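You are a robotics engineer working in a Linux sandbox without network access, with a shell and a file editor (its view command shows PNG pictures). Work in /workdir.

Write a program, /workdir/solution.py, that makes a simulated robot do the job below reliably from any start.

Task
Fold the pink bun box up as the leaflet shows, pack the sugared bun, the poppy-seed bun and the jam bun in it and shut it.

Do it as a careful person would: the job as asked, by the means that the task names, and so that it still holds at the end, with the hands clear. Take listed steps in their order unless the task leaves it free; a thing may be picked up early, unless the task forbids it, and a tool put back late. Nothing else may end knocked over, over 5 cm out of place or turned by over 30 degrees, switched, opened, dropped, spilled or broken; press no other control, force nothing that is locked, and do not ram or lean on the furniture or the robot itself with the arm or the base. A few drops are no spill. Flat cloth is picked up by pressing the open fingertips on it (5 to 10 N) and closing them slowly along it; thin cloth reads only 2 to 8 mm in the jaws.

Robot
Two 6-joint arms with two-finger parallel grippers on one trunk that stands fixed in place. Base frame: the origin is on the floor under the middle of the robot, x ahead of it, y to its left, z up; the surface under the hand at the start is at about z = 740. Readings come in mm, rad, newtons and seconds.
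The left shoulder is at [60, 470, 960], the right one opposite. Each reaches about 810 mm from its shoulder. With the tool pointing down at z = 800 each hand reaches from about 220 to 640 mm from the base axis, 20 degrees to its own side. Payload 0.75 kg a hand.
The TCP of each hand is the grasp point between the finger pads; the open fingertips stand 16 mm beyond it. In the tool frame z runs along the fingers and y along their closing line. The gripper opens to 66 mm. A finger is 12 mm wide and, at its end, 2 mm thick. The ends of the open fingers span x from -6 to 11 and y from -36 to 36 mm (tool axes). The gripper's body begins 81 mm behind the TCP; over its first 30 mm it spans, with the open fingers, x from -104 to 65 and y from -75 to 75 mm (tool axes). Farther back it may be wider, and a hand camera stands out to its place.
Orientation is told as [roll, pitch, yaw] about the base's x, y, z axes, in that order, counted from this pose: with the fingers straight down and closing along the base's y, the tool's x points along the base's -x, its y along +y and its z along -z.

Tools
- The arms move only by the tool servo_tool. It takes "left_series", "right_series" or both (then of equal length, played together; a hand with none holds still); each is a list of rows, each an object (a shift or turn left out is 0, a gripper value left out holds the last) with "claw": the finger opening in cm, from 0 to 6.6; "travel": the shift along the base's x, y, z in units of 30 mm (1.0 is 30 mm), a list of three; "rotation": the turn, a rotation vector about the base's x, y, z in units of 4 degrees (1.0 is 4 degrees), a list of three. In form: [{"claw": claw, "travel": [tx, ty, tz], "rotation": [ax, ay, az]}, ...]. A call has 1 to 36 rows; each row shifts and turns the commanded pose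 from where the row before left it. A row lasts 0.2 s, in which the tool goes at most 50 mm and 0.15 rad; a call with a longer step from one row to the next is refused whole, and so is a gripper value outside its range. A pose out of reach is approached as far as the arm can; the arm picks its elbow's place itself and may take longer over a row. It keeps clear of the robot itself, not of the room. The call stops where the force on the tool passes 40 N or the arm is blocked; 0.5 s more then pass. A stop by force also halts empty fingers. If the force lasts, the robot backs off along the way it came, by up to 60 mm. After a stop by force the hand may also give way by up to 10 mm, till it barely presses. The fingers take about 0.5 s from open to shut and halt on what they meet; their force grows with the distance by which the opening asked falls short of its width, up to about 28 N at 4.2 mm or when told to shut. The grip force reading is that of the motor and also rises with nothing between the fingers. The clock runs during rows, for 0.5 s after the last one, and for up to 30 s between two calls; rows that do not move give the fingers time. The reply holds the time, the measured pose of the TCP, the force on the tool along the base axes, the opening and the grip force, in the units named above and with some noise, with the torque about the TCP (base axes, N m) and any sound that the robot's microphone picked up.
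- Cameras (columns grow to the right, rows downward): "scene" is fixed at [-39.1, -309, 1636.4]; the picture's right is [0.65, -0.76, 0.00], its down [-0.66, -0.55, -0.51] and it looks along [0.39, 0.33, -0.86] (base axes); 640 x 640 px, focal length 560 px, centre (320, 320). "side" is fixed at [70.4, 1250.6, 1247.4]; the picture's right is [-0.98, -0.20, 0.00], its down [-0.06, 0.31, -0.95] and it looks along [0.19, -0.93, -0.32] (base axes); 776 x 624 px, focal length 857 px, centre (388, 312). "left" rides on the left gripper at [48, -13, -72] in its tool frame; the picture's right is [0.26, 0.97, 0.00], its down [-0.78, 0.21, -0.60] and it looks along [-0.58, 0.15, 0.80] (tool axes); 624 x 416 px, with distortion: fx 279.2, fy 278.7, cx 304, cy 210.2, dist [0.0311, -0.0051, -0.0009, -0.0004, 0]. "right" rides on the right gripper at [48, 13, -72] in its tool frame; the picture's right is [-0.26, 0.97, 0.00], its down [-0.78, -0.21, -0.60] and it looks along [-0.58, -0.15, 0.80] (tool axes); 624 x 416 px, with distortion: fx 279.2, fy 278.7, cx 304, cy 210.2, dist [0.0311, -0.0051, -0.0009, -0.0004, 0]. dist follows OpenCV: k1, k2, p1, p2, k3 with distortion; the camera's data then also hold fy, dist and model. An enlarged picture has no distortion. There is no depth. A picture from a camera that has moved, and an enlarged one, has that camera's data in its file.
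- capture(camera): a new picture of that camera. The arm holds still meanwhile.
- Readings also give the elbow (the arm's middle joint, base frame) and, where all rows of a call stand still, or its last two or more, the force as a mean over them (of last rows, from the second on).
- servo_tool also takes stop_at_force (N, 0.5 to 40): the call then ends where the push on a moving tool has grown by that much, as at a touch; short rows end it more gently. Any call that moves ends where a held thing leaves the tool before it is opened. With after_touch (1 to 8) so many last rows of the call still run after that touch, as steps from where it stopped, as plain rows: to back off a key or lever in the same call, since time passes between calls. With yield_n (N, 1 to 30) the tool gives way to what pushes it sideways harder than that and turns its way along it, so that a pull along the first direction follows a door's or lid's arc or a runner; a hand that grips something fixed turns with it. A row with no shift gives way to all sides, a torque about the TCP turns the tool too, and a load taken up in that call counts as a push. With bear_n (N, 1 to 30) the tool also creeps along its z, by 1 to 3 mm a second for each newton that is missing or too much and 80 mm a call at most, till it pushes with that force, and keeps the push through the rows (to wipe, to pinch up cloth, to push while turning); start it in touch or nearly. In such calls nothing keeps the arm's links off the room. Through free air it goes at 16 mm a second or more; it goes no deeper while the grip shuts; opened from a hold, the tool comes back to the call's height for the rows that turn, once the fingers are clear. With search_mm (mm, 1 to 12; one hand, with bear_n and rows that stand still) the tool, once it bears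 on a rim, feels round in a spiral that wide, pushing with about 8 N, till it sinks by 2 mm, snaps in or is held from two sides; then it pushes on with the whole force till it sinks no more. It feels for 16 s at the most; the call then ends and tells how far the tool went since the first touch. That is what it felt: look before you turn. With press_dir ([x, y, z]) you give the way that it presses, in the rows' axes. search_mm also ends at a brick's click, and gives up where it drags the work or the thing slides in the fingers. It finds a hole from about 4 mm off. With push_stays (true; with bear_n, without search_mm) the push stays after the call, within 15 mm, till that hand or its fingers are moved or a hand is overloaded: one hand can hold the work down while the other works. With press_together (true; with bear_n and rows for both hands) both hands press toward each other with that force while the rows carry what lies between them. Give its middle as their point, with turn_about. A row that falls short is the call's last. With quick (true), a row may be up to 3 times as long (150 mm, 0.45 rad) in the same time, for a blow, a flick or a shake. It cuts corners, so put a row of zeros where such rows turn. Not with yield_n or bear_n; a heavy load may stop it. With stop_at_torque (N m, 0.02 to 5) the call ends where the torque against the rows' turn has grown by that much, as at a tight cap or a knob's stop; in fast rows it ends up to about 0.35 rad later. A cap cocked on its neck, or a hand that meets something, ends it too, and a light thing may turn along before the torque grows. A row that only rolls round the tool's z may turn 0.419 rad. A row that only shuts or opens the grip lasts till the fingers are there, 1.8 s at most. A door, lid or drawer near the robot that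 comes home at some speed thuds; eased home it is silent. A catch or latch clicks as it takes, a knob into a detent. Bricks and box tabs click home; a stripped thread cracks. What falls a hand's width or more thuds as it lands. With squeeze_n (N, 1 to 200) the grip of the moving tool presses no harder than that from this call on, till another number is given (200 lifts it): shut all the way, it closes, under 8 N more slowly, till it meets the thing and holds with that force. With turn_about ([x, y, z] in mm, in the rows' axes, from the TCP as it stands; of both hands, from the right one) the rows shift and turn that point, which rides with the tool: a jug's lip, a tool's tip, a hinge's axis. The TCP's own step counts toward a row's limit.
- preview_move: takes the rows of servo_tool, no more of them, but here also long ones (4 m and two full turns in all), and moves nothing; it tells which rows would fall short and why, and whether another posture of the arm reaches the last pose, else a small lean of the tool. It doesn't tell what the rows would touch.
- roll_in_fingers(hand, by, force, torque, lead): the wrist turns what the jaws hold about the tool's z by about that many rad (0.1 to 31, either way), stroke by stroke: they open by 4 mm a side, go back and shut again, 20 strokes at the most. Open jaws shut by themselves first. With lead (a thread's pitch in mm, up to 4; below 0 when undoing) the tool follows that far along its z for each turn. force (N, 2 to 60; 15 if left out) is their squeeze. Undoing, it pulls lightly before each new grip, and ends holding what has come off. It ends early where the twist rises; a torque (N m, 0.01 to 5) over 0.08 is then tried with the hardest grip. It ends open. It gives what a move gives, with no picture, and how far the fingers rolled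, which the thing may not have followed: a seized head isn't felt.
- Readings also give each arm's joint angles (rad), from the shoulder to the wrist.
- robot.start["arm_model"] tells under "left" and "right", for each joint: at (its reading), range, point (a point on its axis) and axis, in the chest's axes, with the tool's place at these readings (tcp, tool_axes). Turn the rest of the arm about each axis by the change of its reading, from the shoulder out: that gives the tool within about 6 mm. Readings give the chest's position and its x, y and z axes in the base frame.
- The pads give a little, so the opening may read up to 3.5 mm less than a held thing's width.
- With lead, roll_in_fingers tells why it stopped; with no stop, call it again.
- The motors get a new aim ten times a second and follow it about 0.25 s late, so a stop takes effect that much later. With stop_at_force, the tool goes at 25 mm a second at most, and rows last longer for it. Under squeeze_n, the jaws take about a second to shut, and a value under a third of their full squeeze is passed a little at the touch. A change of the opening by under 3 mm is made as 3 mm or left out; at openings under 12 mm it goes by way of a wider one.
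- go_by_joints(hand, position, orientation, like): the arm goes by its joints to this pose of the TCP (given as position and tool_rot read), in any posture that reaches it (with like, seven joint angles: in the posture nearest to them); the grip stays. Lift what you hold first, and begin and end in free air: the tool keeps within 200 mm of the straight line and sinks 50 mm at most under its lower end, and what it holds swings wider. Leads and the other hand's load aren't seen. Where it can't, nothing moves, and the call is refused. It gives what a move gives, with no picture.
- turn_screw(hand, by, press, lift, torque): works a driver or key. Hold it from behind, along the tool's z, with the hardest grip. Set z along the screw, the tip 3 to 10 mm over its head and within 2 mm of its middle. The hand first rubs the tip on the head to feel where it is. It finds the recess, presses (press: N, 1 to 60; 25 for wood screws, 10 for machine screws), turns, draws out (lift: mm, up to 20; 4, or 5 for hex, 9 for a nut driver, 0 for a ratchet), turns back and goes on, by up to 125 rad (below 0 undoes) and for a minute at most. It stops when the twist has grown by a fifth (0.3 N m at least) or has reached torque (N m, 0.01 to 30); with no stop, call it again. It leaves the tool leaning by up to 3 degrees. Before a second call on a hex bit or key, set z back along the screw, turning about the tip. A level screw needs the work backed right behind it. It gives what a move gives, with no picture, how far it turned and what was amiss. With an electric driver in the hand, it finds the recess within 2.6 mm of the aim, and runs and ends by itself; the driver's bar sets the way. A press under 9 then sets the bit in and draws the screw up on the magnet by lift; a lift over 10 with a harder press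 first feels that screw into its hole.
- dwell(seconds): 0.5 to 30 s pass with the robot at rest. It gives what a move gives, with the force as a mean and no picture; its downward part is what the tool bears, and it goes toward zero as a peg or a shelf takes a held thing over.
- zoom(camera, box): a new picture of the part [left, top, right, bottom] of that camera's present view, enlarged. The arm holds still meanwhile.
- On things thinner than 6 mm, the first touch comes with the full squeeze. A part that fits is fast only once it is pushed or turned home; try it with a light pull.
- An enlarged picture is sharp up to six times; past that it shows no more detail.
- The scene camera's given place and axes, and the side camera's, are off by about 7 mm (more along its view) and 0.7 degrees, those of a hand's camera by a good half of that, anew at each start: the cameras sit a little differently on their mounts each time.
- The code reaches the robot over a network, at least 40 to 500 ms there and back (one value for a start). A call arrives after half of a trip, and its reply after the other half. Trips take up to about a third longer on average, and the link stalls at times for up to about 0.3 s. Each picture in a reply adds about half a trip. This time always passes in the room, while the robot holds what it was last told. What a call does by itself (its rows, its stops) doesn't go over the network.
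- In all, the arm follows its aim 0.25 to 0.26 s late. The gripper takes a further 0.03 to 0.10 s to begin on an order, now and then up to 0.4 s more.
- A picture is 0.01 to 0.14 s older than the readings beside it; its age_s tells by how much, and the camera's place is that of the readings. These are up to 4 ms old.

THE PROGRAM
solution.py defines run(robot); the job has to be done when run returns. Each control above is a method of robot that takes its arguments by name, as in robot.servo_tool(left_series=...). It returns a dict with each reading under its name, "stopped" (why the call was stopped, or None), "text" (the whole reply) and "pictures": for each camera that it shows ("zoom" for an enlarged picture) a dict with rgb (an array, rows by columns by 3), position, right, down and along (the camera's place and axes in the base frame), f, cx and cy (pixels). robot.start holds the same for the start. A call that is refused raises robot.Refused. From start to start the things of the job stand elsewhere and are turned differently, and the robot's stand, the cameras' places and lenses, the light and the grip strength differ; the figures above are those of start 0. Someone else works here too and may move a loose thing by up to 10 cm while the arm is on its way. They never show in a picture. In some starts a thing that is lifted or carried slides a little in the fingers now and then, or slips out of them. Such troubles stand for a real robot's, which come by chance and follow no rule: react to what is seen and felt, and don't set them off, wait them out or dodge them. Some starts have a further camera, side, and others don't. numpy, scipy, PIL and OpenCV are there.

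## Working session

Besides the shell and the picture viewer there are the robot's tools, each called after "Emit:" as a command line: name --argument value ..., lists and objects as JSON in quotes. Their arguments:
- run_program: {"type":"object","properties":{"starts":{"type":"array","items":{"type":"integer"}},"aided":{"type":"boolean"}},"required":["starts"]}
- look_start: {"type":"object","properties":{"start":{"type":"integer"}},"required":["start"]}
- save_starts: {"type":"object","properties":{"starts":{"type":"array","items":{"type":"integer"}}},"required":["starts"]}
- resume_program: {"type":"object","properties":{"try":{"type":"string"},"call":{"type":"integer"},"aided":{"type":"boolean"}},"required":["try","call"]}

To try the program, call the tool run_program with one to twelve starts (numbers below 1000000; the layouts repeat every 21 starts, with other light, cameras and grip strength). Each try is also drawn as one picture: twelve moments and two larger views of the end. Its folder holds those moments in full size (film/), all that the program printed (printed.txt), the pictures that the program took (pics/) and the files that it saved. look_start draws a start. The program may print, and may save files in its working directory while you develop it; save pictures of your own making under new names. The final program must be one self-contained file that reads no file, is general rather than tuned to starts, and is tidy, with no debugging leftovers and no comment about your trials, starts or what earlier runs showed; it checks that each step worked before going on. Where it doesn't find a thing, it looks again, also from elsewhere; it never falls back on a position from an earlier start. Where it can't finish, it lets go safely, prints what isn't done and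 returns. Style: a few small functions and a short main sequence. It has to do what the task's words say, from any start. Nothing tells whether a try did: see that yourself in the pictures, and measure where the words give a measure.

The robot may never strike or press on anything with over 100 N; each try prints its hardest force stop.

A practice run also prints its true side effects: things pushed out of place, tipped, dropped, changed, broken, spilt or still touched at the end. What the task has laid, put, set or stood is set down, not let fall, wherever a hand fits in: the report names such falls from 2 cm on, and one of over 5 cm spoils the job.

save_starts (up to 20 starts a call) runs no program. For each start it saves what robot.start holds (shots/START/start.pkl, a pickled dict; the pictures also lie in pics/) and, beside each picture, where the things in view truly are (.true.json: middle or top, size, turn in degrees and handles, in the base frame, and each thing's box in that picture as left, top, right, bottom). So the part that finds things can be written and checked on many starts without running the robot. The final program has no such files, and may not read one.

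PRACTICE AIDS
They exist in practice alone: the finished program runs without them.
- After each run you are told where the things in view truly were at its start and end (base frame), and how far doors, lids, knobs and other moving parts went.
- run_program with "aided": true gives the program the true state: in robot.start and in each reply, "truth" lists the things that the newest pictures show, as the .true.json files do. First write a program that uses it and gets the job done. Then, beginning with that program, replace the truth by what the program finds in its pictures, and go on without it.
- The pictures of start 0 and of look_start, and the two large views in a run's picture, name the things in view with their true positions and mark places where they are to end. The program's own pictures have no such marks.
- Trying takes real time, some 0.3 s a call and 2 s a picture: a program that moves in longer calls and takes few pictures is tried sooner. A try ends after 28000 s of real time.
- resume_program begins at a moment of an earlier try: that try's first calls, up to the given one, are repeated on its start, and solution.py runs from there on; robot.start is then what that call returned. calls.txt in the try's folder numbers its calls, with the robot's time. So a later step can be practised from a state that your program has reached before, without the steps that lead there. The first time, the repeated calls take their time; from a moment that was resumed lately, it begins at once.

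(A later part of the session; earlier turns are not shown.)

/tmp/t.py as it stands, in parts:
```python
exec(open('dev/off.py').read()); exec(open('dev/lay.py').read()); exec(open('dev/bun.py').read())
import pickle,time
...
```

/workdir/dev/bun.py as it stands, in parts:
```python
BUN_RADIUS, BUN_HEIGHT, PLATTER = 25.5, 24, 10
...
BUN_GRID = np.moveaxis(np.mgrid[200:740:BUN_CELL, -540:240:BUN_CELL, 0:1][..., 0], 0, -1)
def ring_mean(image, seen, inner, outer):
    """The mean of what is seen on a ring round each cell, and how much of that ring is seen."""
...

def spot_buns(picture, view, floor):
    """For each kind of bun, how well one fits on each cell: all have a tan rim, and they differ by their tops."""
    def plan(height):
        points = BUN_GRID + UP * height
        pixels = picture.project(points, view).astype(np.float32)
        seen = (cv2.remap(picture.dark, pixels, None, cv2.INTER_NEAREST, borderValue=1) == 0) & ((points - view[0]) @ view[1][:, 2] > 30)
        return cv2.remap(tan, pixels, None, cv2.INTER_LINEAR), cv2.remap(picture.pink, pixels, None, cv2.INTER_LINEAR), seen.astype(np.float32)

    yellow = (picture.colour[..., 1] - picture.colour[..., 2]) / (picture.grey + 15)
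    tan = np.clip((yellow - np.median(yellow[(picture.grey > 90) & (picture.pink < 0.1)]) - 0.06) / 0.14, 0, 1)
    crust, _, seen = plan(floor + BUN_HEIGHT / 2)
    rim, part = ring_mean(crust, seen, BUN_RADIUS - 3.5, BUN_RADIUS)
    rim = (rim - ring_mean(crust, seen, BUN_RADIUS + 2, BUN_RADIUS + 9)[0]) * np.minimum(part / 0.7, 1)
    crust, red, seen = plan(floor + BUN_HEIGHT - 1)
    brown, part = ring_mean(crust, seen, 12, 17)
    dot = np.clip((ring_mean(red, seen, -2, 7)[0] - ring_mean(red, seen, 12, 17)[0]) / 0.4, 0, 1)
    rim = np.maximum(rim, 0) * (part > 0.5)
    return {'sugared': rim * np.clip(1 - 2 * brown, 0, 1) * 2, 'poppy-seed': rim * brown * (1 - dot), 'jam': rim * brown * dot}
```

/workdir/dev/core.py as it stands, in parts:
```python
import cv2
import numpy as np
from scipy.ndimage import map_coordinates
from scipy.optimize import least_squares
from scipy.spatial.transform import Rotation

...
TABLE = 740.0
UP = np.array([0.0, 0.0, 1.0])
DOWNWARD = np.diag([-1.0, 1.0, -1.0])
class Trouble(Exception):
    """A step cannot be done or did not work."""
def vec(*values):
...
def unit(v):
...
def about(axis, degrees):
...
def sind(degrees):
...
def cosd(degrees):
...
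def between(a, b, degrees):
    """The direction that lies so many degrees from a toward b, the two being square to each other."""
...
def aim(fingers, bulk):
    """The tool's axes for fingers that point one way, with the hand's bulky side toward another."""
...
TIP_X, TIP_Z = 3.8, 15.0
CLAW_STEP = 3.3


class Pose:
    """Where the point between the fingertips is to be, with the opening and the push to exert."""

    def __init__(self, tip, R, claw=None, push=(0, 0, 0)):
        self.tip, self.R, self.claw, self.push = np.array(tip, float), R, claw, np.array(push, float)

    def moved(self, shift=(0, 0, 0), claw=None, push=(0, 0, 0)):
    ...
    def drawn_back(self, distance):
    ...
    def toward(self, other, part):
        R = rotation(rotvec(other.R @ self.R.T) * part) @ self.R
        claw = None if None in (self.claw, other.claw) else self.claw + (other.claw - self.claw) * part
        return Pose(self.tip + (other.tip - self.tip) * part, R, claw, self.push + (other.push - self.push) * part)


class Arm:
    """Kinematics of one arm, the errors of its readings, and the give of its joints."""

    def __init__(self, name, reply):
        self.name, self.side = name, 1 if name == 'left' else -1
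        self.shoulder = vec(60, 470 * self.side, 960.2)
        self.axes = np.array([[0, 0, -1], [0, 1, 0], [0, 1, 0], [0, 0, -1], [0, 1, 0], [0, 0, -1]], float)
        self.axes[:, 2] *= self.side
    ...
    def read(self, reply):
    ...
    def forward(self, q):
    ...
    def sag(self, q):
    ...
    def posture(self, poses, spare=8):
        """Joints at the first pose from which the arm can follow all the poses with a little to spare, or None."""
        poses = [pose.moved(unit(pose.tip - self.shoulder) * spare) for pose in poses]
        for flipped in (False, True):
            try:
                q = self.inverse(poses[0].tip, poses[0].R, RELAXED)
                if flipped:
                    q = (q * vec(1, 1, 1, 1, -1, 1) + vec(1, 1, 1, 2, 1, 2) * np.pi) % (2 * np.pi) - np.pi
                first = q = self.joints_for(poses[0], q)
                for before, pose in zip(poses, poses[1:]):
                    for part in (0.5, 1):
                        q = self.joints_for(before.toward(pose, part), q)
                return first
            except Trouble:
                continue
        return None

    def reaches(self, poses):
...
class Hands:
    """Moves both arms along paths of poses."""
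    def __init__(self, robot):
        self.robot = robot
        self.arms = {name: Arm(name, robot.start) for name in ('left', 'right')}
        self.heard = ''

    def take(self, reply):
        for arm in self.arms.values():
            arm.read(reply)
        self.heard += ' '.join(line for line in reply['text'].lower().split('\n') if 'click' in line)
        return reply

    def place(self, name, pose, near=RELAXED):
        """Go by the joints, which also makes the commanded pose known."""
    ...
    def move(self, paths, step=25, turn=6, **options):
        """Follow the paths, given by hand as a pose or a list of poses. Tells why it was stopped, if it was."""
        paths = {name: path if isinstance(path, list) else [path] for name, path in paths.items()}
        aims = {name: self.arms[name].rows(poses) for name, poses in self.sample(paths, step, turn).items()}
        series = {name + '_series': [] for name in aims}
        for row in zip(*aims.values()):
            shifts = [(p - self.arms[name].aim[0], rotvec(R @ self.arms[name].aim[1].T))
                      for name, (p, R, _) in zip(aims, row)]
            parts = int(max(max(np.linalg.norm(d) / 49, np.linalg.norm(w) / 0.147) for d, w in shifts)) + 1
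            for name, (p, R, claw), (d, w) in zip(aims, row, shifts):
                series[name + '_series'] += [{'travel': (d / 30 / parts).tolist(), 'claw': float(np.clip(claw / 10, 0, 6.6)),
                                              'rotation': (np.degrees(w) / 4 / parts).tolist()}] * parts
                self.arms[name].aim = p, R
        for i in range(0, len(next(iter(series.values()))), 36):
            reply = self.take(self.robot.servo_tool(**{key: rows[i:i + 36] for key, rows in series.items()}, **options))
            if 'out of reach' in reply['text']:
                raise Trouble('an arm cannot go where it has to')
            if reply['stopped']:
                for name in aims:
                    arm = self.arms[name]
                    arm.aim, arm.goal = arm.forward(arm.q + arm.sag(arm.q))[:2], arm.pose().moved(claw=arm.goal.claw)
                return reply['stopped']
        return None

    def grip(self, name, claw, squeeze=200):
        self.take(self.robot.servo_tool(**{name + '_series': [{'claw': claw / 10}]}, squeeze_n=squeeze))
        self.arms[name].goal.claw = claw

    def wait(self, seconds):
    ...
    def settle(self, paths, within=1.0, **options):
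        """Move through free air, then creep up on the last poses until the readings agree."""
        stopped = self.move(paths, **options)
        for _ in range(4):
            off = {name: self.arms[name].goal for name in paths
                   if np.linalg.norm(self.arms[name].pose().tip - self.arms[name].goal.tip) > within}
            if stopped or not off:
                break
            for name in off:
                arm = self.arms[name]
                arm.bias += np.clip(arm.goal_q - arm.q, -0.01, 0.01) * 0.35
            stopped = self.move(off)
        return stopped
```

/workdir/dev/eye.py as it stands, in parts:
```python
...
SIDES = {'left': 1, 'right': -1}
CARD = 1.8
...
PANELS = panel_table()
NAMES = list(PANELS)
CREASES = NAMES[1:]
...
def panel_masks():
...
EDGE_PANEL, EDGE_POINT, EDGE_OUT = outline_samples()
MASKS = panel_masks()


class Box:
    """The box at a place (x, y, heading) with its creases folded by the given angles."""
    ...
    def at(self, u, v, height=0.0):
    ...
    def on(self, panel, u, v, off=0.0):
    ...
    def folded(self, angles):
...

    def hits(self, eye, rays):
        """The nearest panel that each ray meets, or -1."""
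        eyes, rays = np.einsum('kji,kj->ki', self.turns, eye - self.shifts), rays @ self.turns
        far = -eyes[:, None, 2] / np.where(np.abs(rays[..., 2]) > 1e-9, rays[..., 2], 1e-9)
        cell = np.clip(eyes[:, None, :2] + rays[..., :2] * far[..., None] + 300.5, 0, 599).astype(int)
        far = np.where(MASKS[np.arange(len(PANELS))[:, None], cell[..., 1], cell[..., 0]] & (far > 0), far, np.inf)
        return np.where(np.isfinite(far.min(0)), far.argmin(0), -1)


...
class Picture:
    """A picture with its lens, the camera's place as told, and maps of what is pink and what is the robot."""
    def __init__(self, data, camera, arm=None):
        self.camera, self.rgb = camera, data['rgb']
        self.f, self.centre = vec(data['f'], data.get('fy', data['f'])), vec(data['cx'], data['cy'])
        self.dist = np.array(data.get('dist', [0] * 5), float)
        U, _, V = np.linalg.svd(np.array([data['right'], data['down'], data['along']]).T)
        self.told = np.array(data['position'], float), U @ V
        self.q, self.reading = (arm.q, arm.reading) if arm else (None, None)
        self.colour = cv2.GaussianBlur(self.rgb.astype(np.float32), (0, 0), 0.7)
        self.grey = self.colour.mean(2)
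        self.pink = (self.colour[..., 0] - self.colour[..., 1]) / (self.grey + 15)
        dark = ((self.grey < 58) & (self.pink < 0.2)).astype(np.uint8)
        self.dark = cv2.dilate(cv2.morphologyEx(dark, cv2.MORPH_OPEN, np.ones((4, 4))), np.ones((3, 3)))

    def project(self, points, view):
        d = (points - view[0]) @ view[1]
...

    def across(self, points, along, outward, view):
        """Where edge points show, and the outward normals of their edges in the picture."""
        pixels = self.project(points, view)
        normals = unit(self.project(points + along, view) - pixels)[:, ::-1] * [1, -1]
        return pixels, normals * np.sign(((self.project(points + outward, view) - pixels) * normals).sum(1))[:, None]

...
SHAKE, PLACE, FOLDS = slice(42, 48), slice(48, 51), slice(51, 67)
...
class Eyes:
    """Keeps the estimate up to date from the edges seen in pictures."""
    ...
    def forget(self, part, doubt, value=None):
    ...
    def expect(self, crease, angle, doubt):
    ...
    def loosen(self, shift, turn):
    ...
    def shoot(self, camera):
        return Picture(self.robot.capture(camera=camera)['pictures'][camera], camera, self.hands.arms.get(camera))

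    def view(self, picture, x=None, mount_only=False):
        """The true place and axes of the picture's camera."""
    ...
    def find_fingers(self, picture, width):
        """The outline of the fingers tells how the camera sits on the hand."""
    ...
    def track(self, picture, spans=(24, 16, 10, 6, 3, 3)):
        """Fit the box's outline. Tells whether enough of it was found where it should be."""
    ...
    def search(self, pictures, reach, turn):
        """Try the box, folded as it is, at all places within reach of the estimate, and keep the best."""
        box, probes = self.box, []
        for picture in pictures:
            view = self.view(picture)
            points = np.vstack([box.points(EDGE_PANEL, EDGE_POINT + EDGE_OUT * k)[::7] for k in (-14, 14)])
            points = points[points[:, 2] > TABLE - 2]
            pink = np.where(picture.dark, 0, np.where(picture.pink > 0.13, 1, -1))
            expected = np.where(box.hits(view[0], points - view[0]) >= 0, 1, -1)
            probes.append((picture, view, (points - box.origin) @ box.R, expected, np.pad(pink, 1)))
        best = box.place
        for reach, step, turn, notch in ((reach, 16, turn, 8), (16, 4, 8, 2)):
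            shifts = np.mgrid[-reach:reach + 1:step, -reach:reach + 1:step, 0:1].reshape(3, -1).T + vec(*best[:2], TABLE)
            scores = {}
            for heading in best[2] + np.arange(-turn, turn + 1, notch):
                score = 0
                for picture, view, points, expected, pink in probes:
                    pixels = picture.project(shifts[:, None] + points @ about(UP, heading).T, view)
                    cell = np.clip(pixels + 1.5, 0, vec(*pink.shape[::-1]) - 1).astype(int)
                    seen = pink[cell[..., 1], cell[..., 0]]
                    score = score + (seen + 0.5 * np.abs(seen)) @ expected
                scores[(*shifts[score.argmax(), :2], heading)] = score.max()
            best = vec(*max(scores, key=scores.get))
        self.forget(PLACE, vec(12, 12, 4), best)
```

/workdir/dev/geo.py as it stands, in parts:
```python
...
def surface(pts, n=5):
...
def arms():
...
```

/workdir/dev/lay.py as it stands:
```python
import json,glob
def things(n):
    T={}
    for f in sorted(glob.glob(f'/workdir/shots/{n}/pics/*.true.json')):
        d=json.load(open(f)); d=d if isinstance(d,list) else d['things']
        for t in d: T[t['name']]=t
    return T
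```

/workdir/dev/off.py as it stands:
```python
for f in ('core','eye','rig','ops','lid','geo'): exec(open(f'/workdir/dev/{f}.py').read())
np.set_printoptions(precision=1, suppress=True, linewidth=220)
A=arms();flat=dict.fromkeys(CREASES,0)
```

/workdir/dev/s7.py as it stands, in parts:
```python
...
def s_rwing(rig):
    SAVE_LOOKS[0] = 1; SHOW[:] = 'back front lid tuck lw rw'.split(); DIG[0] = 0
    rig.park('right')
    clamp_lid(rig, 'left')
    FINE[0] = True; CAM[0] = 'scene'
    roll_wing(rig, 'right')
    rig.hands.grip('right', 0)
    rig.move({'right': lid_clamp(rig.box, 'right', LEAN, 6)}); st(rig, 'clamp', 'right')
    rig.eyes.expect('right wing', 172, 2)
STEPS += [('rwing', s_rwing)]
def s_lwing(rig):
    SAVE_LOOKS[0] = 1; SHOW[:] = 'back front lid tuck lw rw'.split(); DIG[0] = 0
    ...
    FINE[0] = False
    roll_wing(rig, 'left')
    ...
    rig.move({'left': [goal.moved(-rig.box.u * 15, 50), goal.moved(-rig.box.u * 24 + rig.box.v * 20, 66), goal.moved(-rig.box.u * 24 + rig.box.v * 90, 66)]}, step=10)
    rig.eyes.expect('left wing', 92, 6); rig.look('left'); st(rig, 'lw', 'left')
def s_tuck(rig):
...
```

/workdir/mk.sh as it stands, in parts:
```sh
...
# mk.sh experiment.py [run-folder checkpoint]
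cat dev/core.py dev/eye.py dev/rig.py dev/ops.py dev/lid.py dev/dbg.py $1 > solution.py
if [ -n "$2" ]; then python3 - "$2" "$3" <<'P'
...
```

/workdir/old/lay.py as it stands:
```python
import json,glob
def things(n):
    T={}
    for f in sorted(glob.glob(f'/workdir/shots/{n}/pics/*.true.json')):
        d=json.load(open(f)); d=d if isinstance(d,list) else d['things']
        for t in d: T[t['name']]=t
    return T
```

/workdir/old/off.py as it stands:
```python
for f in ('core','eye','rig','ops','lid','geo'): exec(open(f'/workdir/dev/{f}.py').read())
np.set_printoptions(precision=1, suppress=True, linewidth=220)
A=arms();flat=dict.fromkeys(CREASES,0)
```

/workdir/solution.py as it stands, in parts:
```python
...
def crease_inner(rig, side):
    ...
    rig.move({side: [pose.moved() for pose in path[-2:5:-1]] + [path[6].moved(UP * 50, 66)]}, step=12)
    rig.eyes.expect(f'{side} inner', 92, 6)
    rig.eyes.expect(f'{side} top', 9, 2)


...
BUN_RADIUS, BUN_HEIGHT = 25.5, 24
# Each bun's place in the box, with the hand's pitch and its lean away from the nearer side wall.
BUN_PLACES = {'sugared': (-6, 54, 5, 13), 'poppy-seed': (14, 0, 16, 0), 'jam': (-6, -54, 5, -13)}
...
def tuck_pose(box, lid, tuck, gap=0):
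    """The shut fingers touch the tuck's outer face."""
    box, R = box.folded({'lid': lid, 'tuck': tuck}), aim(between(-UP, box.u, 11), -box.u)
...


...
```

```bash
cd /workdir && python3 - <<'E'
s=open('dev/bun.py').read()
a=s.index('def spot_buns')
s=s[:a]+'''def spot_buns(picture, view, floor):
    """For each kind of bun, how well one fits on each cell: all have a tan rim, and they differ by their tops."""
    def plan(height, *images):
        points = BUN_GRID + UP * height
        pixels = picture.project(points, view).astype(np.float32)
        seen = (cv2.remap(picture.dark, pixels, None, cv2.INTER_NEAREST, borderValue=1) == 0) & ((points - view[0]) @ view[1][:, 2] > 30)
        return [cv2.remap(np.float32(image), pixels, None, cv2.INTER_LINEAR) for image in images] + [np.float32(seen)]

    yellow = (picture.colour[..., 1] - picture.colour[..., 2]) / (picture.grey + 15)
    tan = np.clip((yellow - np.median(yellow[(picture.grey > 90) & (picture.pink < 0.1)]) - 0.05) / 0.12, 0, 1)
    crust, seen = plan(floor + BUN_HEIGHT / 2, tan)
    rim, part = ring_mean(crust, seen, BUN_RADIUS - 3.5, BUN_RADIUS)
    close, beyond = (ring_mean(crust, seen, BUN_RADIUS + far, BUN_RADIUS + far + 5)[0] for far in (1, 8))
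    rim = np.maximum(rim - close / 2 - beyond * 2.5, 0) * np.minimum(part / 0.7, 1)
    crust, red, seen = plan(floor + BUN_HEIGHT - 1, tan, picture.pink > 0.85)
    brown, part = ring_mean(crust, seen, 12, 17)
    jam, rim = np.minimum(ring_mean(red, seen, -2, 15)[0] / 0.2, 1), rim * (part > 0.5)
    return {'sugared': rim * np.clip(2 - 5 * brown, 0, 2), 'poppy-seed': rim * brown * (1 - jam), 'jam': rim * jam}
'''
open('dev/bun.py','w').write(s)
E
python3 /tmp/t.py
```

```text
{(51.0, 50.0, 24.0)}
 0 0.62/0.00/  8 0.84/0.31/  8 0.69/0.00/ 11 | 0.63/0.21/  7 0.86/0.18/  4 0.62/0.00/  6 | 0.12
 1 0.21/0.05/  9 0.92/0.00/  6 0.81/0.00/  4 | 0.00/0.00/ 94 0.85/0.02/ 13 0.79/0.00/ 15 | 0.12
 2 0.70/0.04/ 20 0.89/0.01/ 17 0.79/0.00/ 17 | 0.89/0.03/ 21 0.54/0.06/ 19 0.27/0.00/ 19 | 0.11
 3 0.70/0.16/ 25 0.62/0.02/ 33 0.06/0.00/ 41 | 1.01/0.08/ 15 0.11/0.10/ 18 0.00/0.00/ 32 | 0.11
 4 0.85/0.01/  4 0.80/0.03/  5 0.87/0.00/  7 | 0.96/0.21/ 19 0.57/0.19/ 17 0.41/0.00/ 16 | 0.11
 5 0.21/0.05/ 16 0.81/0.00/ 18 0.61/0.00/ 25 | 0.92/0.03/ 14 0.69/0.05/  9 0.63/0.00/ 10 | 0.11
 6 0.00/0.15/ 91 0.05/0.08/291 0.85/0.00/ 13 | 1.03/0.05/ 33 0.33/0.07/ 32 0.00/0.00/328 | 0.11
 7 0.47/0.00/ 12 0.74/0.01/ 20 0.52/0.00/ 24 | 0.95/0.00/ 13 0.70/0.04/  9 0.64/0.00/  8 | 0.11
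 8 0.87/0.00/ 23 0.88/0.60/ 15 0.24/0.00/ 13 | 0.68/0.00/ 10 0.90/0.01/ 10 0.90/0.00/ 11 | 0.11
 9 0.86/0.00/ 11 0.91/0.03/  5 0.96/0.00/  3 | 0.79/0.11/  6 0.83/0.02/  6 0.56/0.00/  7 | 0.12
10 0.85/0.00/ 10 0.87/0.03/  8 0.91/0.00/  7 | 0.99/0.02/ 16 0.08/0.18/102 0.13/0.00/ 17 | 0.12
11 0.00/0.00/353 0.00/0.00/278 0.00/0.00/627 | 0.90/0.13/ 22 0.73/0.22/ 17 0.70/0.00/ 19 | 0.12
12 0.51/0.04/  9 0.79/0.01/  7 0.64/0.00/  6 | 1.01/0.00/ 18 0.68/0.04/ 19 0.65/0.00/ 20 | 0.12
13 0.88/0.05/ 13 0.82/0.13/  7 0.00/0.00/527 | 0.97/0.20/ 19 0.68/0.06/ 16 0.52/0.00/ 17 | 0.12
14 1.07/0.03/ 13 0.90/0.03/ 14 0.87/0.00/ 16 | 0.89/0.10/ 21 0.51/0.07/ 22 0.30/0.00/ 22 | 0.11
15 0.68/0.06/ 17 0.89/0.04/ 17 0.92/0.00/ 19 | 0.71/0.01/ 17 0.72/0.04/ 14 0.75/0.00/ 13 | 0.11
16 0.18/0.03/ 10 0.92/0.83/  6 0.00/0.00/514 | 0.74/0.14/  9 0.84/0.02/  8 0.50/0.00/  8 | 0.11
17 0.73/0.00/  7 0.80/0.02/  6 0.67/0.00/  5 | 0.72/0.01/  8 0.88/0.02/  5 0.87/0.00/  4 | 0.11
18 0.89/0.02/ 28 0.65/0.04/ 24 0.78/0.00/ 21 | 0.86/0.00/ 12 0.80/0.04/  9 0.78/0.00/  7 | 0.11
19 -0.00/0.00/189 0.00/0.00/277 0.00/0.00/642 | 0.86/0.07/  7 0.66/0.06/  6 0.65/0.14/  4 | 0.11
20 0.90/0.00/ 25 0.87/0.02/ 24 0.80/0.00/ 29 | 1.01/0.21/  6 0.00/0.24/319 -0.00/0.00/341 | 0.11
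```

```bash
cd /workdir && python3 - <<'E'
s=open('dev/bun.py').read()
s=s.replace('''    close, beyond = (ring_mean(crust, seen,''','''    crust = plan(floor + 5, tan)[0] * plan(floor + BUN_HEIGHT - 5, tan)[0]
    close, beyond = (ring_mean(crust, seen,''').replace("for far in (1, 8))","for far in (0.5, 6))").replace("close / 2 - beyond * 2.5","close - beyond * 2.5")
open('dev/bun.py','w').write(s)
E
python3 /tmp/t.py
```

```text
{(51.0, 50.0, 24.0)}
 0 0.63/0.25/  8 0.92/0.32/  8 0.83/0.00/ 11 | 0.65/0.14/  6 0.93/0.16/  6 0.68/0.00/  6 | 0.14
 1 0.21/0.07/  9 0.95/0.00/  6 0.93/0.00/  6 | 0.00/0.00/398 0.92/0.02/ 13 0.87/0.00/ 13 | 0.14
 2 0.71/0.14/ 20 0.92/0.02/ 18 0.86/0.00/ 19 | 0.97/0.16/ 19 0.86/0.11/ 19 0.72/0.00/ 19 | 0.14
 3 0.72/0.17/ 25 0.72/0.02/ 33 0.45/0.00/ 39 | 1.14/0.15/ 16 0.71/0.18/ 21 0.00/0.00/271 | 0.13
 4 0.91/0.01/  4 0.89/0.05/  5 0.90/0.00/  5 | 1.05/0.22/ 19 0.86/0.28/ 17 0.60/0.00/ 16 | 0.13
 5 0.22/0.09/ 15 0.80/0.00/ 16 0.61/0.00/ 23 | 0.98/0.23/ 12 0.96/0.08/ 11 0.91/0.00/ 11 | 0.14
 6 0.00/0.17/ 90 0.06/0.03/ 21 0.92/0.00/ 13 | 1.10/0.19/ 31 0.53/0.11/ 32 0.00/0.00/328 | 0.13
 7 0.48/0.01/ 12 0.81/0.01/ 18 0.66/0.00/ 22 | 1.00/0.15/ 12 0.93/0.07/  9 0.90/0.00/  9 | 0.14
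 8 0.92/0.13/ 23 0.96/0.65/ 15 0.26/0.00/ 13 | 0.69/0.03/ 10 0.94/0.02/ 10 0.92/0.00/ 11 | 0.13
 9 0.88/0.00/  9 0.96/0.24/  5 0.95/0.00/  3 | 0.83/0.05/  6 0.92/0.03/  7 0.61/0.00/  6 | 0.13
10 0.87/0.15/ 10 0.89/0.03/  8 0.87/0.00/  6 | 1.27/0.20/ 16 0.66/0.25/ 17 0.51/0.00/ 17 | 0.15
11 0.00/0.01/383 0.00/0.11/353 0.00/0.00/349 | 0.96/0.17/ 19 0.91/0.13/ 19 0.91/0.00/ 19 | 0.14
12 0.52/0.12/  9 0.88/0.01/  6 0.84/0.00/  5 | 1.05/0.21/ 19 0.94/0.07/ 19 0.92/0.00/ 19 | 0.15
13 0.92/0.18/ 12 0.95/0.14/  9 0.00/0.00/527 | 1.03/0.30/ 17 0.96/0.08/ 16 0.88/0.00/ 17 | 0.15
14 1.10/0.17/ 12 0.97/0.03/ 14 0.96/0.00/ 16 | 0.96/0.16/ 21 0.87/0.10/ 22 0.79/0.00/ 22 | 0.15
15 0.70/0.20/ 17 0.91/0.02/ 17 0.95/0.00/ 19 | 0.78/0.18/ 14 0.89/0.08/ 14 0.95/0.00/ 13 | 0.15
16 0.19/0.55/239 0.96/0.91/  6 0.00/0.00/514 | 0.78/0.20/ 10 0.94/0.05/  8 0.60/0.00/  8 | 0.15
17 0.76/0.70/  7 0.92/0.05/  5 0.86/0.00/  4 | 0.76/0.16/  8 0.95/0.02/  6 0.94/0.00/  6 | 0.14
18 0.97/0.28/ 29 0.81/0.07/ 24 0.85/0.00/ 18 | 0.90/0.17/ 11 0.96/0.05/  9 0.94/0.00/  8 | 0.13
19 -0.00/0.00/237 0.00/0.00/295 0.00/0.00/642 | 0.95/0.35/  7 0.91/0.26/  6 0.88/0.26/  4 | 0.13
20 0.91/0.03/ 25 0.92/0.02/ 24 0.86/0.00/ 26 | 1.13/0.27/  6 0.00/0.39/317 -0.00/0.00/341 | 0.14
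```

```bash
cd /workdir && cat > /tmp/t2.py <<'E'
exec(open('dev/off.py').read()); exec(open('dev/lay.py').read()); exec(open('dev/bun.py').read())
import pickle,time
ims=[]
for n,cam,k in((17,'right','sugared'),(8,'right','poppy-seed'),(20,'scene','poppy-seed'),(19,'scene','sugared'),(0,'right','poppy-seed'),(13,'scene','sugared')):
    st=pickle.load(open(f'shots/{n}/start.pkl','rb')); T=things(n)
    p=Picture(st['pictures'][cam],cam); s=spot_buns(p,p.told,750)[k]
    tr=vec(*T[k+' bun']['centre'][:2]); d=np.linalg.norm(BUN_GRID[...,:2]-tr,axis=2); s=s*(d>55); c=BUN_GRID[np.unravel_index(s.argmax(),s.shape)]+UP*762; print(n,c)
    q=p.project(c[None],p.told)[0]; im=cv2.warpAffine(p.rgb,np.array([[1.5,0,120-1.5*q[0]],[0,1.5,120-1.5*q[1]]]),(240,240)); cv2.circle(im,(120,120),3,(0,255,0),-1); ims.append(im)
cv2.imwrite('pics/a.png',np.hstack(ims)[...,::-1])
E
python3 /tmp/t2.py
```

```text
17 [ 449. -540.  762.]
8 [ 323. -171.  762.]
20 [ 668. -522.  762.]
19 [ 500. -432.  762.]
0 [ 738.5 -426.   762. ]
13 [ 384.5 -492.   762. ]
```

View /workdir/pics/a.png

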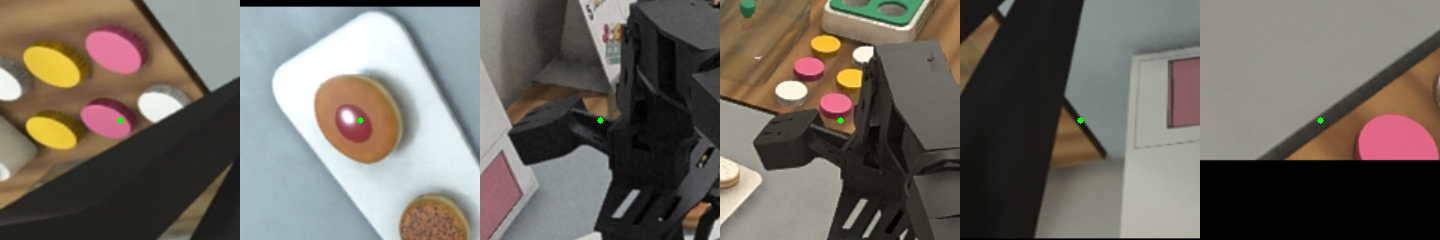

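```bash
cd /workdir && cat > dev/bun.py <<'E'


BUN_RADIUS, BUN_HEIGHT, PLATTER = 25.5, 24, 10
BUN_CELL = 1.5
BUN_GRID = np.moveaxis(np.mgrid[180:760:BUN_CELL, -560:240:BUN_CELL, 0:1][..., 0], 0, -1)


def ring_mean(image, seen, inner, outer):
    """The mean of what is seen on a ring round each cell, and how much of that ring is seen."""
    far = np.hypot(*np.mgrid[-26:27, -26:27]) * BUN_CELL
    ring = np.clip(np.minimum(far - inner, outer - far) / BUN_CELL + 0.5, 0, 1)
    total, part = (cv2.filter2D(each, -1, ring / ring.sum(), borderType=cv2.BORDER_CONSTANT) for each in (image * seen, seen))
    return total / np.maximum(part, 0.05), part


def spot_buns(picture, view, floor):
    """For each kind of bun, how well one fits on each cell: all have a tan rim, and they differ by their tops."""
    def plan(height, *images):
        points = BUN_GRID + UP * (floor + height)
        pixels = picture.project(points, view).astype(np.float32)
        seen = cv2.remap(picture.dark, pixels, None, cv2.INTER_NEAREST, borderValue=1) == 0
        seen &= (points - view[0]) @ view[1][:, 2] > 30
        return [cv2.remap(np.float32(image), pixels, None, cv2.INTER_LINEAR) for image in images] + [np.float32(seen)]

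    yellow = (picture.colour[..., 1] - picture.colour[..., 2]) / (picture.grey + 15)
    tan = np.clip((yellow - np.median(yellow[(picture.grey > 90) & (picture.pink < 0.1)]) - 0.05) / 0.12, 0, 1)
    crust, seen = plan(BUN_HEIGHT / 2, tan)
    rim = ring_mean(crust, seen, BUN_RADIUS - 3.5, BUN_RADIUS)[0]
    crust = plan(5, tan)[0] * plan(BUN_HEIGHT - 5, tan)[0]
    close = ring_mean(crust, seen, BUN_RADIUS + 0.5, BUN_RADIUS + 5.5)[0]
    beyond, part = ring_mean(crust, seen, BUN_RADIUS + 6, BUN_RADIUS + 11)
    rim = np.maximum(rim - close - beyond * 2.5, 0) * np.clip(part * 3 - 1.3, 0, 1)
    crust, red, seen = plan(BUN_HEIGHT - 1, tan, (picture.pink > 0.5) & (tan < 0.5))
    brown, jam = ring_mean(crust, seen, 12, 17)[0], np.minimum(ring_mean(red, seen, -2, 15)[0] / 0.2, 1)
    return {'sugared': rim * np.clip(2 - 5 * brown, 0, 2) * (1 - jam), 'poppy-seed': rim * brown * (1 - jam), 'jam': rim * jam}
E
python3 /tmp/t.py
```

```text
{(51.0, 50.0, 24.0)}
 0 0.66/0.02/  8 0.92/0.02/  9 0.83/0.00/ 11 | 0.65/0.20/  6 0.95/0.24/  5 0.69/0.00/  6 | 0.15
 1 0.10/0.03/  7 0.94/0.00/  7 0.93/0.00/  6 | 0.00/0.00/402 0.77/0.02/ 13 0.54/0.00/ 14 | 0.14
 2 0.70/0.15/ 19 0.92/0.02/ 16 0.85/0.00/ 19 | 0.97/0.16/ 20 0.87/0.08/ 20 0.78/0.01/ 20 | 0.14
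 3 0.72/0.18/ 26 0.73/0.02/ 32 0.45/0.00/ 39 | 1.13/0.17/ 16 0.71/0.18/ 22 0.00/0.03/307 | 0.14
 4 0.90/0.01/  3 0.88/0.05/  4 0.88/0.00/  5 | 1.05/0.14/ 18 0.87/0.10/ 18 0.88/0.00/ 16 | 0.13
 5 0.22/0.04/ 15 0.80/0.18/ 17 0.61/0.00/ 24 | 0.98/0.23/ 13 0.95/0.08/ 11 0.93/0.00/ 10 | 0.14
 6 0.00/0.18/103 0.06/0.00/ 21 0.90/0.00/ 13 | 1.12/0.19/ 31 0.12/0.11/ 36 0.00/0.00/356 | 0.14
 7 0.47/0.01/ 13 0.81/0.02/ 18 0.65/0.00/ 22 | 1.00/0.15/ 12 0.93/0.07/  9 0.91/0.00/  8 | 0.13
 8 0.91/0.17/ 23 0.96/0.13/ 16 0.91/0.05/ 14 | 0.71/0.03/ 11 0.95/0.02/ 10 0.93/0.00/ 10 | 0.14
 9 0.88/0.00/ 10 0.95/0.22/  6 0.93/0.07/  3 | 0.83/0.05/  7 0.91/0.03/  7 0.61/0.00/  6 | 0.14
10 0.88/0.16/ 11 0.90/0.03/  8 0.75/0.00/  5 | 1.27/0.20/ 16 0.65/0.25/ 17 0.56/0.13/ 18 | 0.14
11 0.00/0.00/357 0.00/0.01/362 0.00/0.05/368 | 0.96/0.24/ 20 0.92/0.13/ 18 0.90/0.00/ 18 | 0.14
12 0.54/0.12/  9 0.88/0.01/  6 0.84/0.00/  5 | 1.06/0.21/ 18 0.95/0.07/ 19 0.93/0.00/ 20 | 0.14
13 0.92/0.18/ 12 0.95/0.05/  8 0.00/0.00/ 90 | 1.03/0.27/ 18 0.96/0.07/ 17 0.88/0.01/ 18 | 0.14
14 0.79/0.16/ 13 0.96/0.03/ 15 0.96/0.00/ 17 | 0.97/0.16/ 21 0.88/0.12/ 22 0.79/0.02/ 22 | 0.14
15 0.72/0.19/ 17 0.92/0.02/ 18 0.93/0.00/ 18 | 0.79/0.18/ 15 0.89/0.08/ 15 0.95/0.00/ 13 | 0.14
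16 0.18/0.29/203 0.95/0.16/  7 0.92/0.34/  6 | 0.78/0.20/ 10 0.94/0.04/  8 0.59/0.00/  9 | 0.14
17 0.78/0.03/  7 0.92/0.02/  6 0.88/0.03/  4 | 0.76/0.17/  8 0.95/0.02/  6 0.93/0.00/  5 | 0.14
18 0.98/0.18/ 29 0.81/0.07/ 23 0.86/0.00/ 17 | 0.91/0.17/ 12 0.95/0.05/ 10 0.93/0.00/  9 | 0.14
19 0.00/0.00/201 0.00/0.00/302 0.00/0.00/670 | 0.96/0.12/  7 0.90/0.24/  6 0.88/0.28/  5 | 0.14
20 0.83/0.03/ 24 0.92/0.02/ 23 0.85/0.00/ 26 | 1.13/0.24/  6 0.00/0.13/ 98 0.00/0.00/369 | 0.14
```

```bash
cd /workdir && python3 - <<'E'
import re
s=open('dev/core.py').read()
s=s.replace('''CLAW_STEP = 3.3
''','''CLAW_STEP = 3.3
# The hand as blocks (low and high corner) in the tool's axes, from the point between the fingertips.
HAND = np.array([[[-11, -41, -14], [8, 41, 0]], [[-23, -52, -40], [14, 52, -14]], [[-34, -60, -86], [24, 60, -40]],
                 [[-32, -78, -115], [22, 78, -86]], [[22, -26, -107], [57, 26, -82]], [[-130, -26, -152], [-80, 26, -112]],
                 [[-60, -32, -240], [20, 32, -115]]], float)
HAND_CORNERS = np.array([corner for block in HAND for corner in product(*block.T)])
STAND_FRONT, STAND_TOP = 156, 884
''')
s=s.replace("import cv2\n","from itertools import product\n\nimport cv2\n").replace("from scipy.optimize import least_squares\n","")
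s=s.replace('''        return Pose(self.tip + (other.tip - self.tip) * part, R, claw, self.push + (other.push - self.push) * part)
''','''        return Pose(self.tip + (other.tip - self.tip) * part, R, claw, self.push + (other.push - self.push) * part)

    def clearance(self, points):
        local = (points - self.tip) @ self.R
        return min(np.linalg.norm(local - np.clip(local, *block), axis=1).min() for block in HAND)

    def meets_stand(self):
        x, _, z = (self.tip + HAND_CORNERS @ self.R.T).T
        return ((x < STAND_FRONT) & (z < STAND_TOP)).any()
''')
s=s.replace('''        poses = [pose.moved(unit(pose.tip - self.shoulder) * spare) for pose in poses]
''','''        if any(pose.meets_stand() for pose in poses):
            return None
        poses = [pose.moved(unit(pose.tip - self.shoulder) * spare) for pose in poses]
''')
s=s.replace('''        self.heard = ''

''','''        self.clicked = False

''')
s=s.replace('''        self.heard += ' '.join(line for line in reply['text'].lower().split('\\n') if 'click' in line)
''','''        self.clicked |= 'click' in reply['text'].lower()
''')
a=s.index("            if 'out of reach' in reply['text']:"); b=s.index("    def grip(")
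s=s[:a]+'''            if reply['stopped'] or 'out of reach' in reply['text']:
                for name in aims:
                    arm = self.arms[name]
                    arm.aim, arm.goal = arm.forward(arm.q + arm.sag(arm.q))[:2], arm.pose().moved(claw=arm.goal.claw)
                if 'stop_at_force' in options:
                    return
                raise Trouble(reply['stopped'] or 'an arm cannot go where it has to')

'''+s[b:]
s=s.replace("as a pose or a list of poses. Tells why it was stopped, if it was.","as a pose or a list of poses.")
a=s.index("        stopped = self.move(paths, **options)")
s=s[:a]+'''        self.move(paths, **options)
        for _ in range(4):
            off = {name: self.arms[name].goal for name in paths
                   if np.linalg.norm(self.arms[name].pose().tip - self.arms[name].goal.tip) > within}
            if not off:
                break
            for name in off:
                arm = self.arms[name]
                arm.bias += np.clip(arm.goal_q - arm.q, -0.01, 0.01) * 0.35
            self.move(off)
'''
open('dev/core.py','w').write(s)

s=open('dev/eye.py').read()
s=s.replace('''MASKS = panel_masks()
''','''MASKS = panel_masks()
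FACE_CELLS = np.argwhere(MASKS[:, ::12, ::12])
FACE_PANEL, FACE_POINT = FACE_CELLS[:, 0], (FACE_CELLS[:, ::-1] * 12.0 - 300) * [1, 1, 0]
''')
s=s.replace('''    def hits(self, eye, rays):''','''    def surface(self):
        return np.vstack([self.points(EDGE_PANEL, EDGE_POINT), self.points(FACE_PANEL, FACE_POINT)])

    def hits(self, eye, rays):''')
s=s.replace('''np.ones((4, 4))), np.ones((3, 3)))
''','''np.ones((4, 4))), np.ones((3, 3)))
        self.card = np.pad(np.where(self.dark, 0, np.where(self.pink > 0.13, 1, -1)), 1)
''')
s=s.replace('''    def across(self, points,''','''    def shows_card(self, points, view):
        """For each point: 1 where the picture is pink, -1 where it is not, 0 where it does not tell."""
        cell = np.clip(self.project(points, view) + 1.5, 0, vec(*self.card.shape[::-1]) - 1).astype(int)
        return self.card[cell[..., 1], cell[..., 0]]

    def across(self, points,''')
s=s.replace('''        return Picture(self.robot.capture(camera=camera)['pictures'][camera], camera, self.hands.arms.get(camera))
''','''        """A picture, taken again if it is blown out."""
        for _ in range(3):
            picture = Picture(self.robot.capture(camera=camera)['pictures'][camera], camera, self.hands.arms.get(camera))
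            if (picture.grey > 245).mean() < 0.3:
                break
        return picture
''')
s=s.replace('''            pink = np.where(picture.dark, 0, np.where(picture.pink > 0.13, 1, -1))
''','').replace("expected, np.pad(pink, 1)))","expected))")
s=s.replace('''                for picture, view, points, expected, pink in probes:
                    pixels = picture.project(shifts[:, None] + points @ about(UP, heading).T, view)
                    cell = np.clip(pixels + 1.5, 0, vec(*pink.shape[::-1]) - 1).astype(int)
                    seen = pink[cell[..., 1], cell[..., 0]]
''','''                for picture, view, points, expected in probes:
                    seen = picture.shows_card(shifts[:, None] + points @ about(UP, heading).T, view)
''')
s+='''
    def gauge(self, pictures, crease):
        """Try all angles of a crease against what is pink; the present estimate has the benefit of the doubt."""
        box = self.box
        angles = box.angles[crease] + np.arange(-168, 169, 8)
        angles = angles[(angles > -8) & (angles < 180)]
        boxes = [box.folded({crease: angle}) for angle in angles]
        moving = np.flatnonzero(np.abs(boxes[0].turns - boxes[-1].turns).sum((1, 2))[EDGE_PANEL] > 0.1)
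        moving = moving[::len(moving) // 20]
        points = np.vstack([each.points(EDGE_PANEL[moving], (EDGE_POINT - EDGE_OUT * 6)[moving]) for each in boxes])
        score = -np.abs(angles - box.angles[crease]) / 4
        for picture in pictures:
            view = self.view(picture)
            seen = picture.shows_card(points, view)
            score += [seen[each.hits(view[0], points - view[0]) >= 0].sum() for each in boxes]
        if abs(angles[score.argmax()] - box.angles[crease]) > 10:
            self.expect(crease, angles[score.argmax()], 8)
'''
open('dev/eye.py','w').write(s)
E
cat > dev/rig.py <<'E'


# ---------------------------------------------------------------- moving about the box

OTHER = {'left': 'right', 'right': 'left'}
LOOKOUTS = {'left': [(290, 220, 1000)], 'right': [(290, -220, 1000), (430, -180, 960), (270, -60, 1010), (330, -350, 960)]}


class Rig:
    """The hands and the eyes, with the moves that all steps share."""

    def __init__(self, robot):
        self.robot, self.hands = robot, Hands(robot)
        self.arms, self.move, self.eyes = self.hands.arms, self.hands.move, Eyes(self.hands)
        self.flat_place = self.packing_place = None

    @property
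    def box(self):
        return self.eyes.box

    def drawn_in(self, name, pose):
        """The pose, brought toward the shoulder as far as the arm needs it."""
        arm = self.arms[name]
        inward = unit((arm.shoulder - pose.tip) * [1, 1, 0])
        return next((pose.moved(inward * far) for far in range(0, 200, 10) if arm.reaches([pose.moved(inward * far)])), pose)

    def above(self, name, pose):
        """The pose raised clear of the box's highest edge."""
        return self.drawn_in(name, pose.moved(UP * max(0, self.box.surface()[:, 2].max() + 30 - pose.tip[2])))

    def travel(self, name, pose, back=70, then=()):
        """Go to a pose from above and along the fingers, in a posture that suits the poses to follow."""
        way = [self.above(name, pose.drawn_back(back)), pose.drawn_back(back), pose]
        posture = self.arms[name].posture([*way, *then], 0)
        if posture is None:
            raise Trouble(f'the {name} hand cannot reach its work')
        self.move({name: self.above(name, self.arms[name].goal)}, step=40)
        self.hands.place(name, way[0], posture)
        self.hands.settle({name: way}, step=30)

    def approach(self, name, pose, back=70, then=()):
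        self.travel(name, pose, back, then)
        self.locate(name)

    def station(self, name, tip):
        """Take a free hand to a place high over the table, fingers down and open."""
        if np.linalg.norm(self.arms[name].goal.tip - tip) > 1:
            self.move({name: self.above(name, self.arms[name].goal).moved(claw=66)}, step=40)
            self.hands.place(name, Pose(tip, DOWNWARD))

    def let_go(self, name, claw=34, back=90):
        """Take the push off, open the fingers if they are shut, and draw them out."""
        goal = self.arms[name].goal
        if goal.push.any():
            self.move({name: goal.moved()})
        if goal.claw < 10:
            self.hands.grip(name, max(claw, self.arms[name].width + 8))
        if goal.tip[2] < self.box.surface()[:, 2].max() + 25:
            goal = self.arms[name].goal
            self.move({name: [goal.drawn_back(3), self.drawn_in(name, goal.drawn_back(back))]})

    def park(self, *names):
        for name in sorted(names, key=lambda name: self.arms[name].goal.claw < 20):
            self.let_go(name)
            self.station(name, vec(270, 400 * SIDES[name], 1020))

    def first_in_reach(self, name, paths):
        """The index of the first of the paths that the arm can follow."""
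        for index, path in enumerate(paths):
            if self.arms[name].reaches([path[0].drawn_back(70), *path]):
                return index
        raise Trouble(f'the {name} hand cannot reach its work')

    def look(self, name):
        return self.eyes.track(self.eyes.shoot(name))

    def locate(self, name):
        """Look at the box from a hand and from afar, and search for it if it is not where it was."""
        before, pictures = self.box.place, []
        for camera in (name, 'scene'):
            pictures.append(self.eyes.shoot(camera))
            if self.eyes.track(pictures[-1]):
                return
        self.eyes.search(pictures, 112, 40)
        if not any([self.eyes.track(picture) for picture in pictures[::-1]]):
            raise Trouble('the box is not to be seen')
        if (np.abs(self.box.place - before) > (15, 15, 8)).any():
            raise Trouble('the box was moved')

    def check(self, name, crease, expected, least):
        """See that a crease has stayed folded."""
        self.eyes.expect(crease, expected, 7)
        self.eyes.loosen(2, 1)
        pictures = [self.eyes.shoot(name), self.eyes.shoot('scene')]
        self.eyes.gauge(pictures, crease)
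        if not any([self.eyes.track(picture) for picture in pictures]) or self.box.angles[crease] < least:
            raise Trouble(f'the {crease} does not stay folded')

    def review(self):
        """Find the box and all its folds afresh."""
        self.station('left', vec(*LOOKOUTS['left'][0]))
        pictures = [self.eyes.shoot('left'), self.eyes.shoot('scene')]
        self.eyes.loosen(8, 4)
        if not any([self.eyes.track(picture) for picture in pictures]):
            self.eyes.search(pictures, 112, 40)
        for crease in CREASES * 2:
            self.eyes.gauge(pictures, crease)
        self.eyes.loosen(4, 2)
        self.locate('left')
        self.park('left')


def survey(rig):
    """Find the blank, and look at it from several sides with each hand to learn where the hands truly are."""
    eyes = rig.eyes
    eyes.x[PLACE] = 380, 150, 0
    for name in SIDES:
        rig.station(name, vec(*LOOKOUTS[name][0]))
    pictures = [eyes.shoot(camera) for camera in ('left', 'right', 'scene')]
    if not all([eyes.find_fingers(picture, 66) for picture in pictures[:2]]):
        raise Trouble('the hand cameras do not show the fingers')
    eyes.search(pictures, 256, 64)
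    if not any([eyes.track(picture) for picture in pictures]):
        raise Trouble('the blank is not to be seen')
    for name in SIDES:
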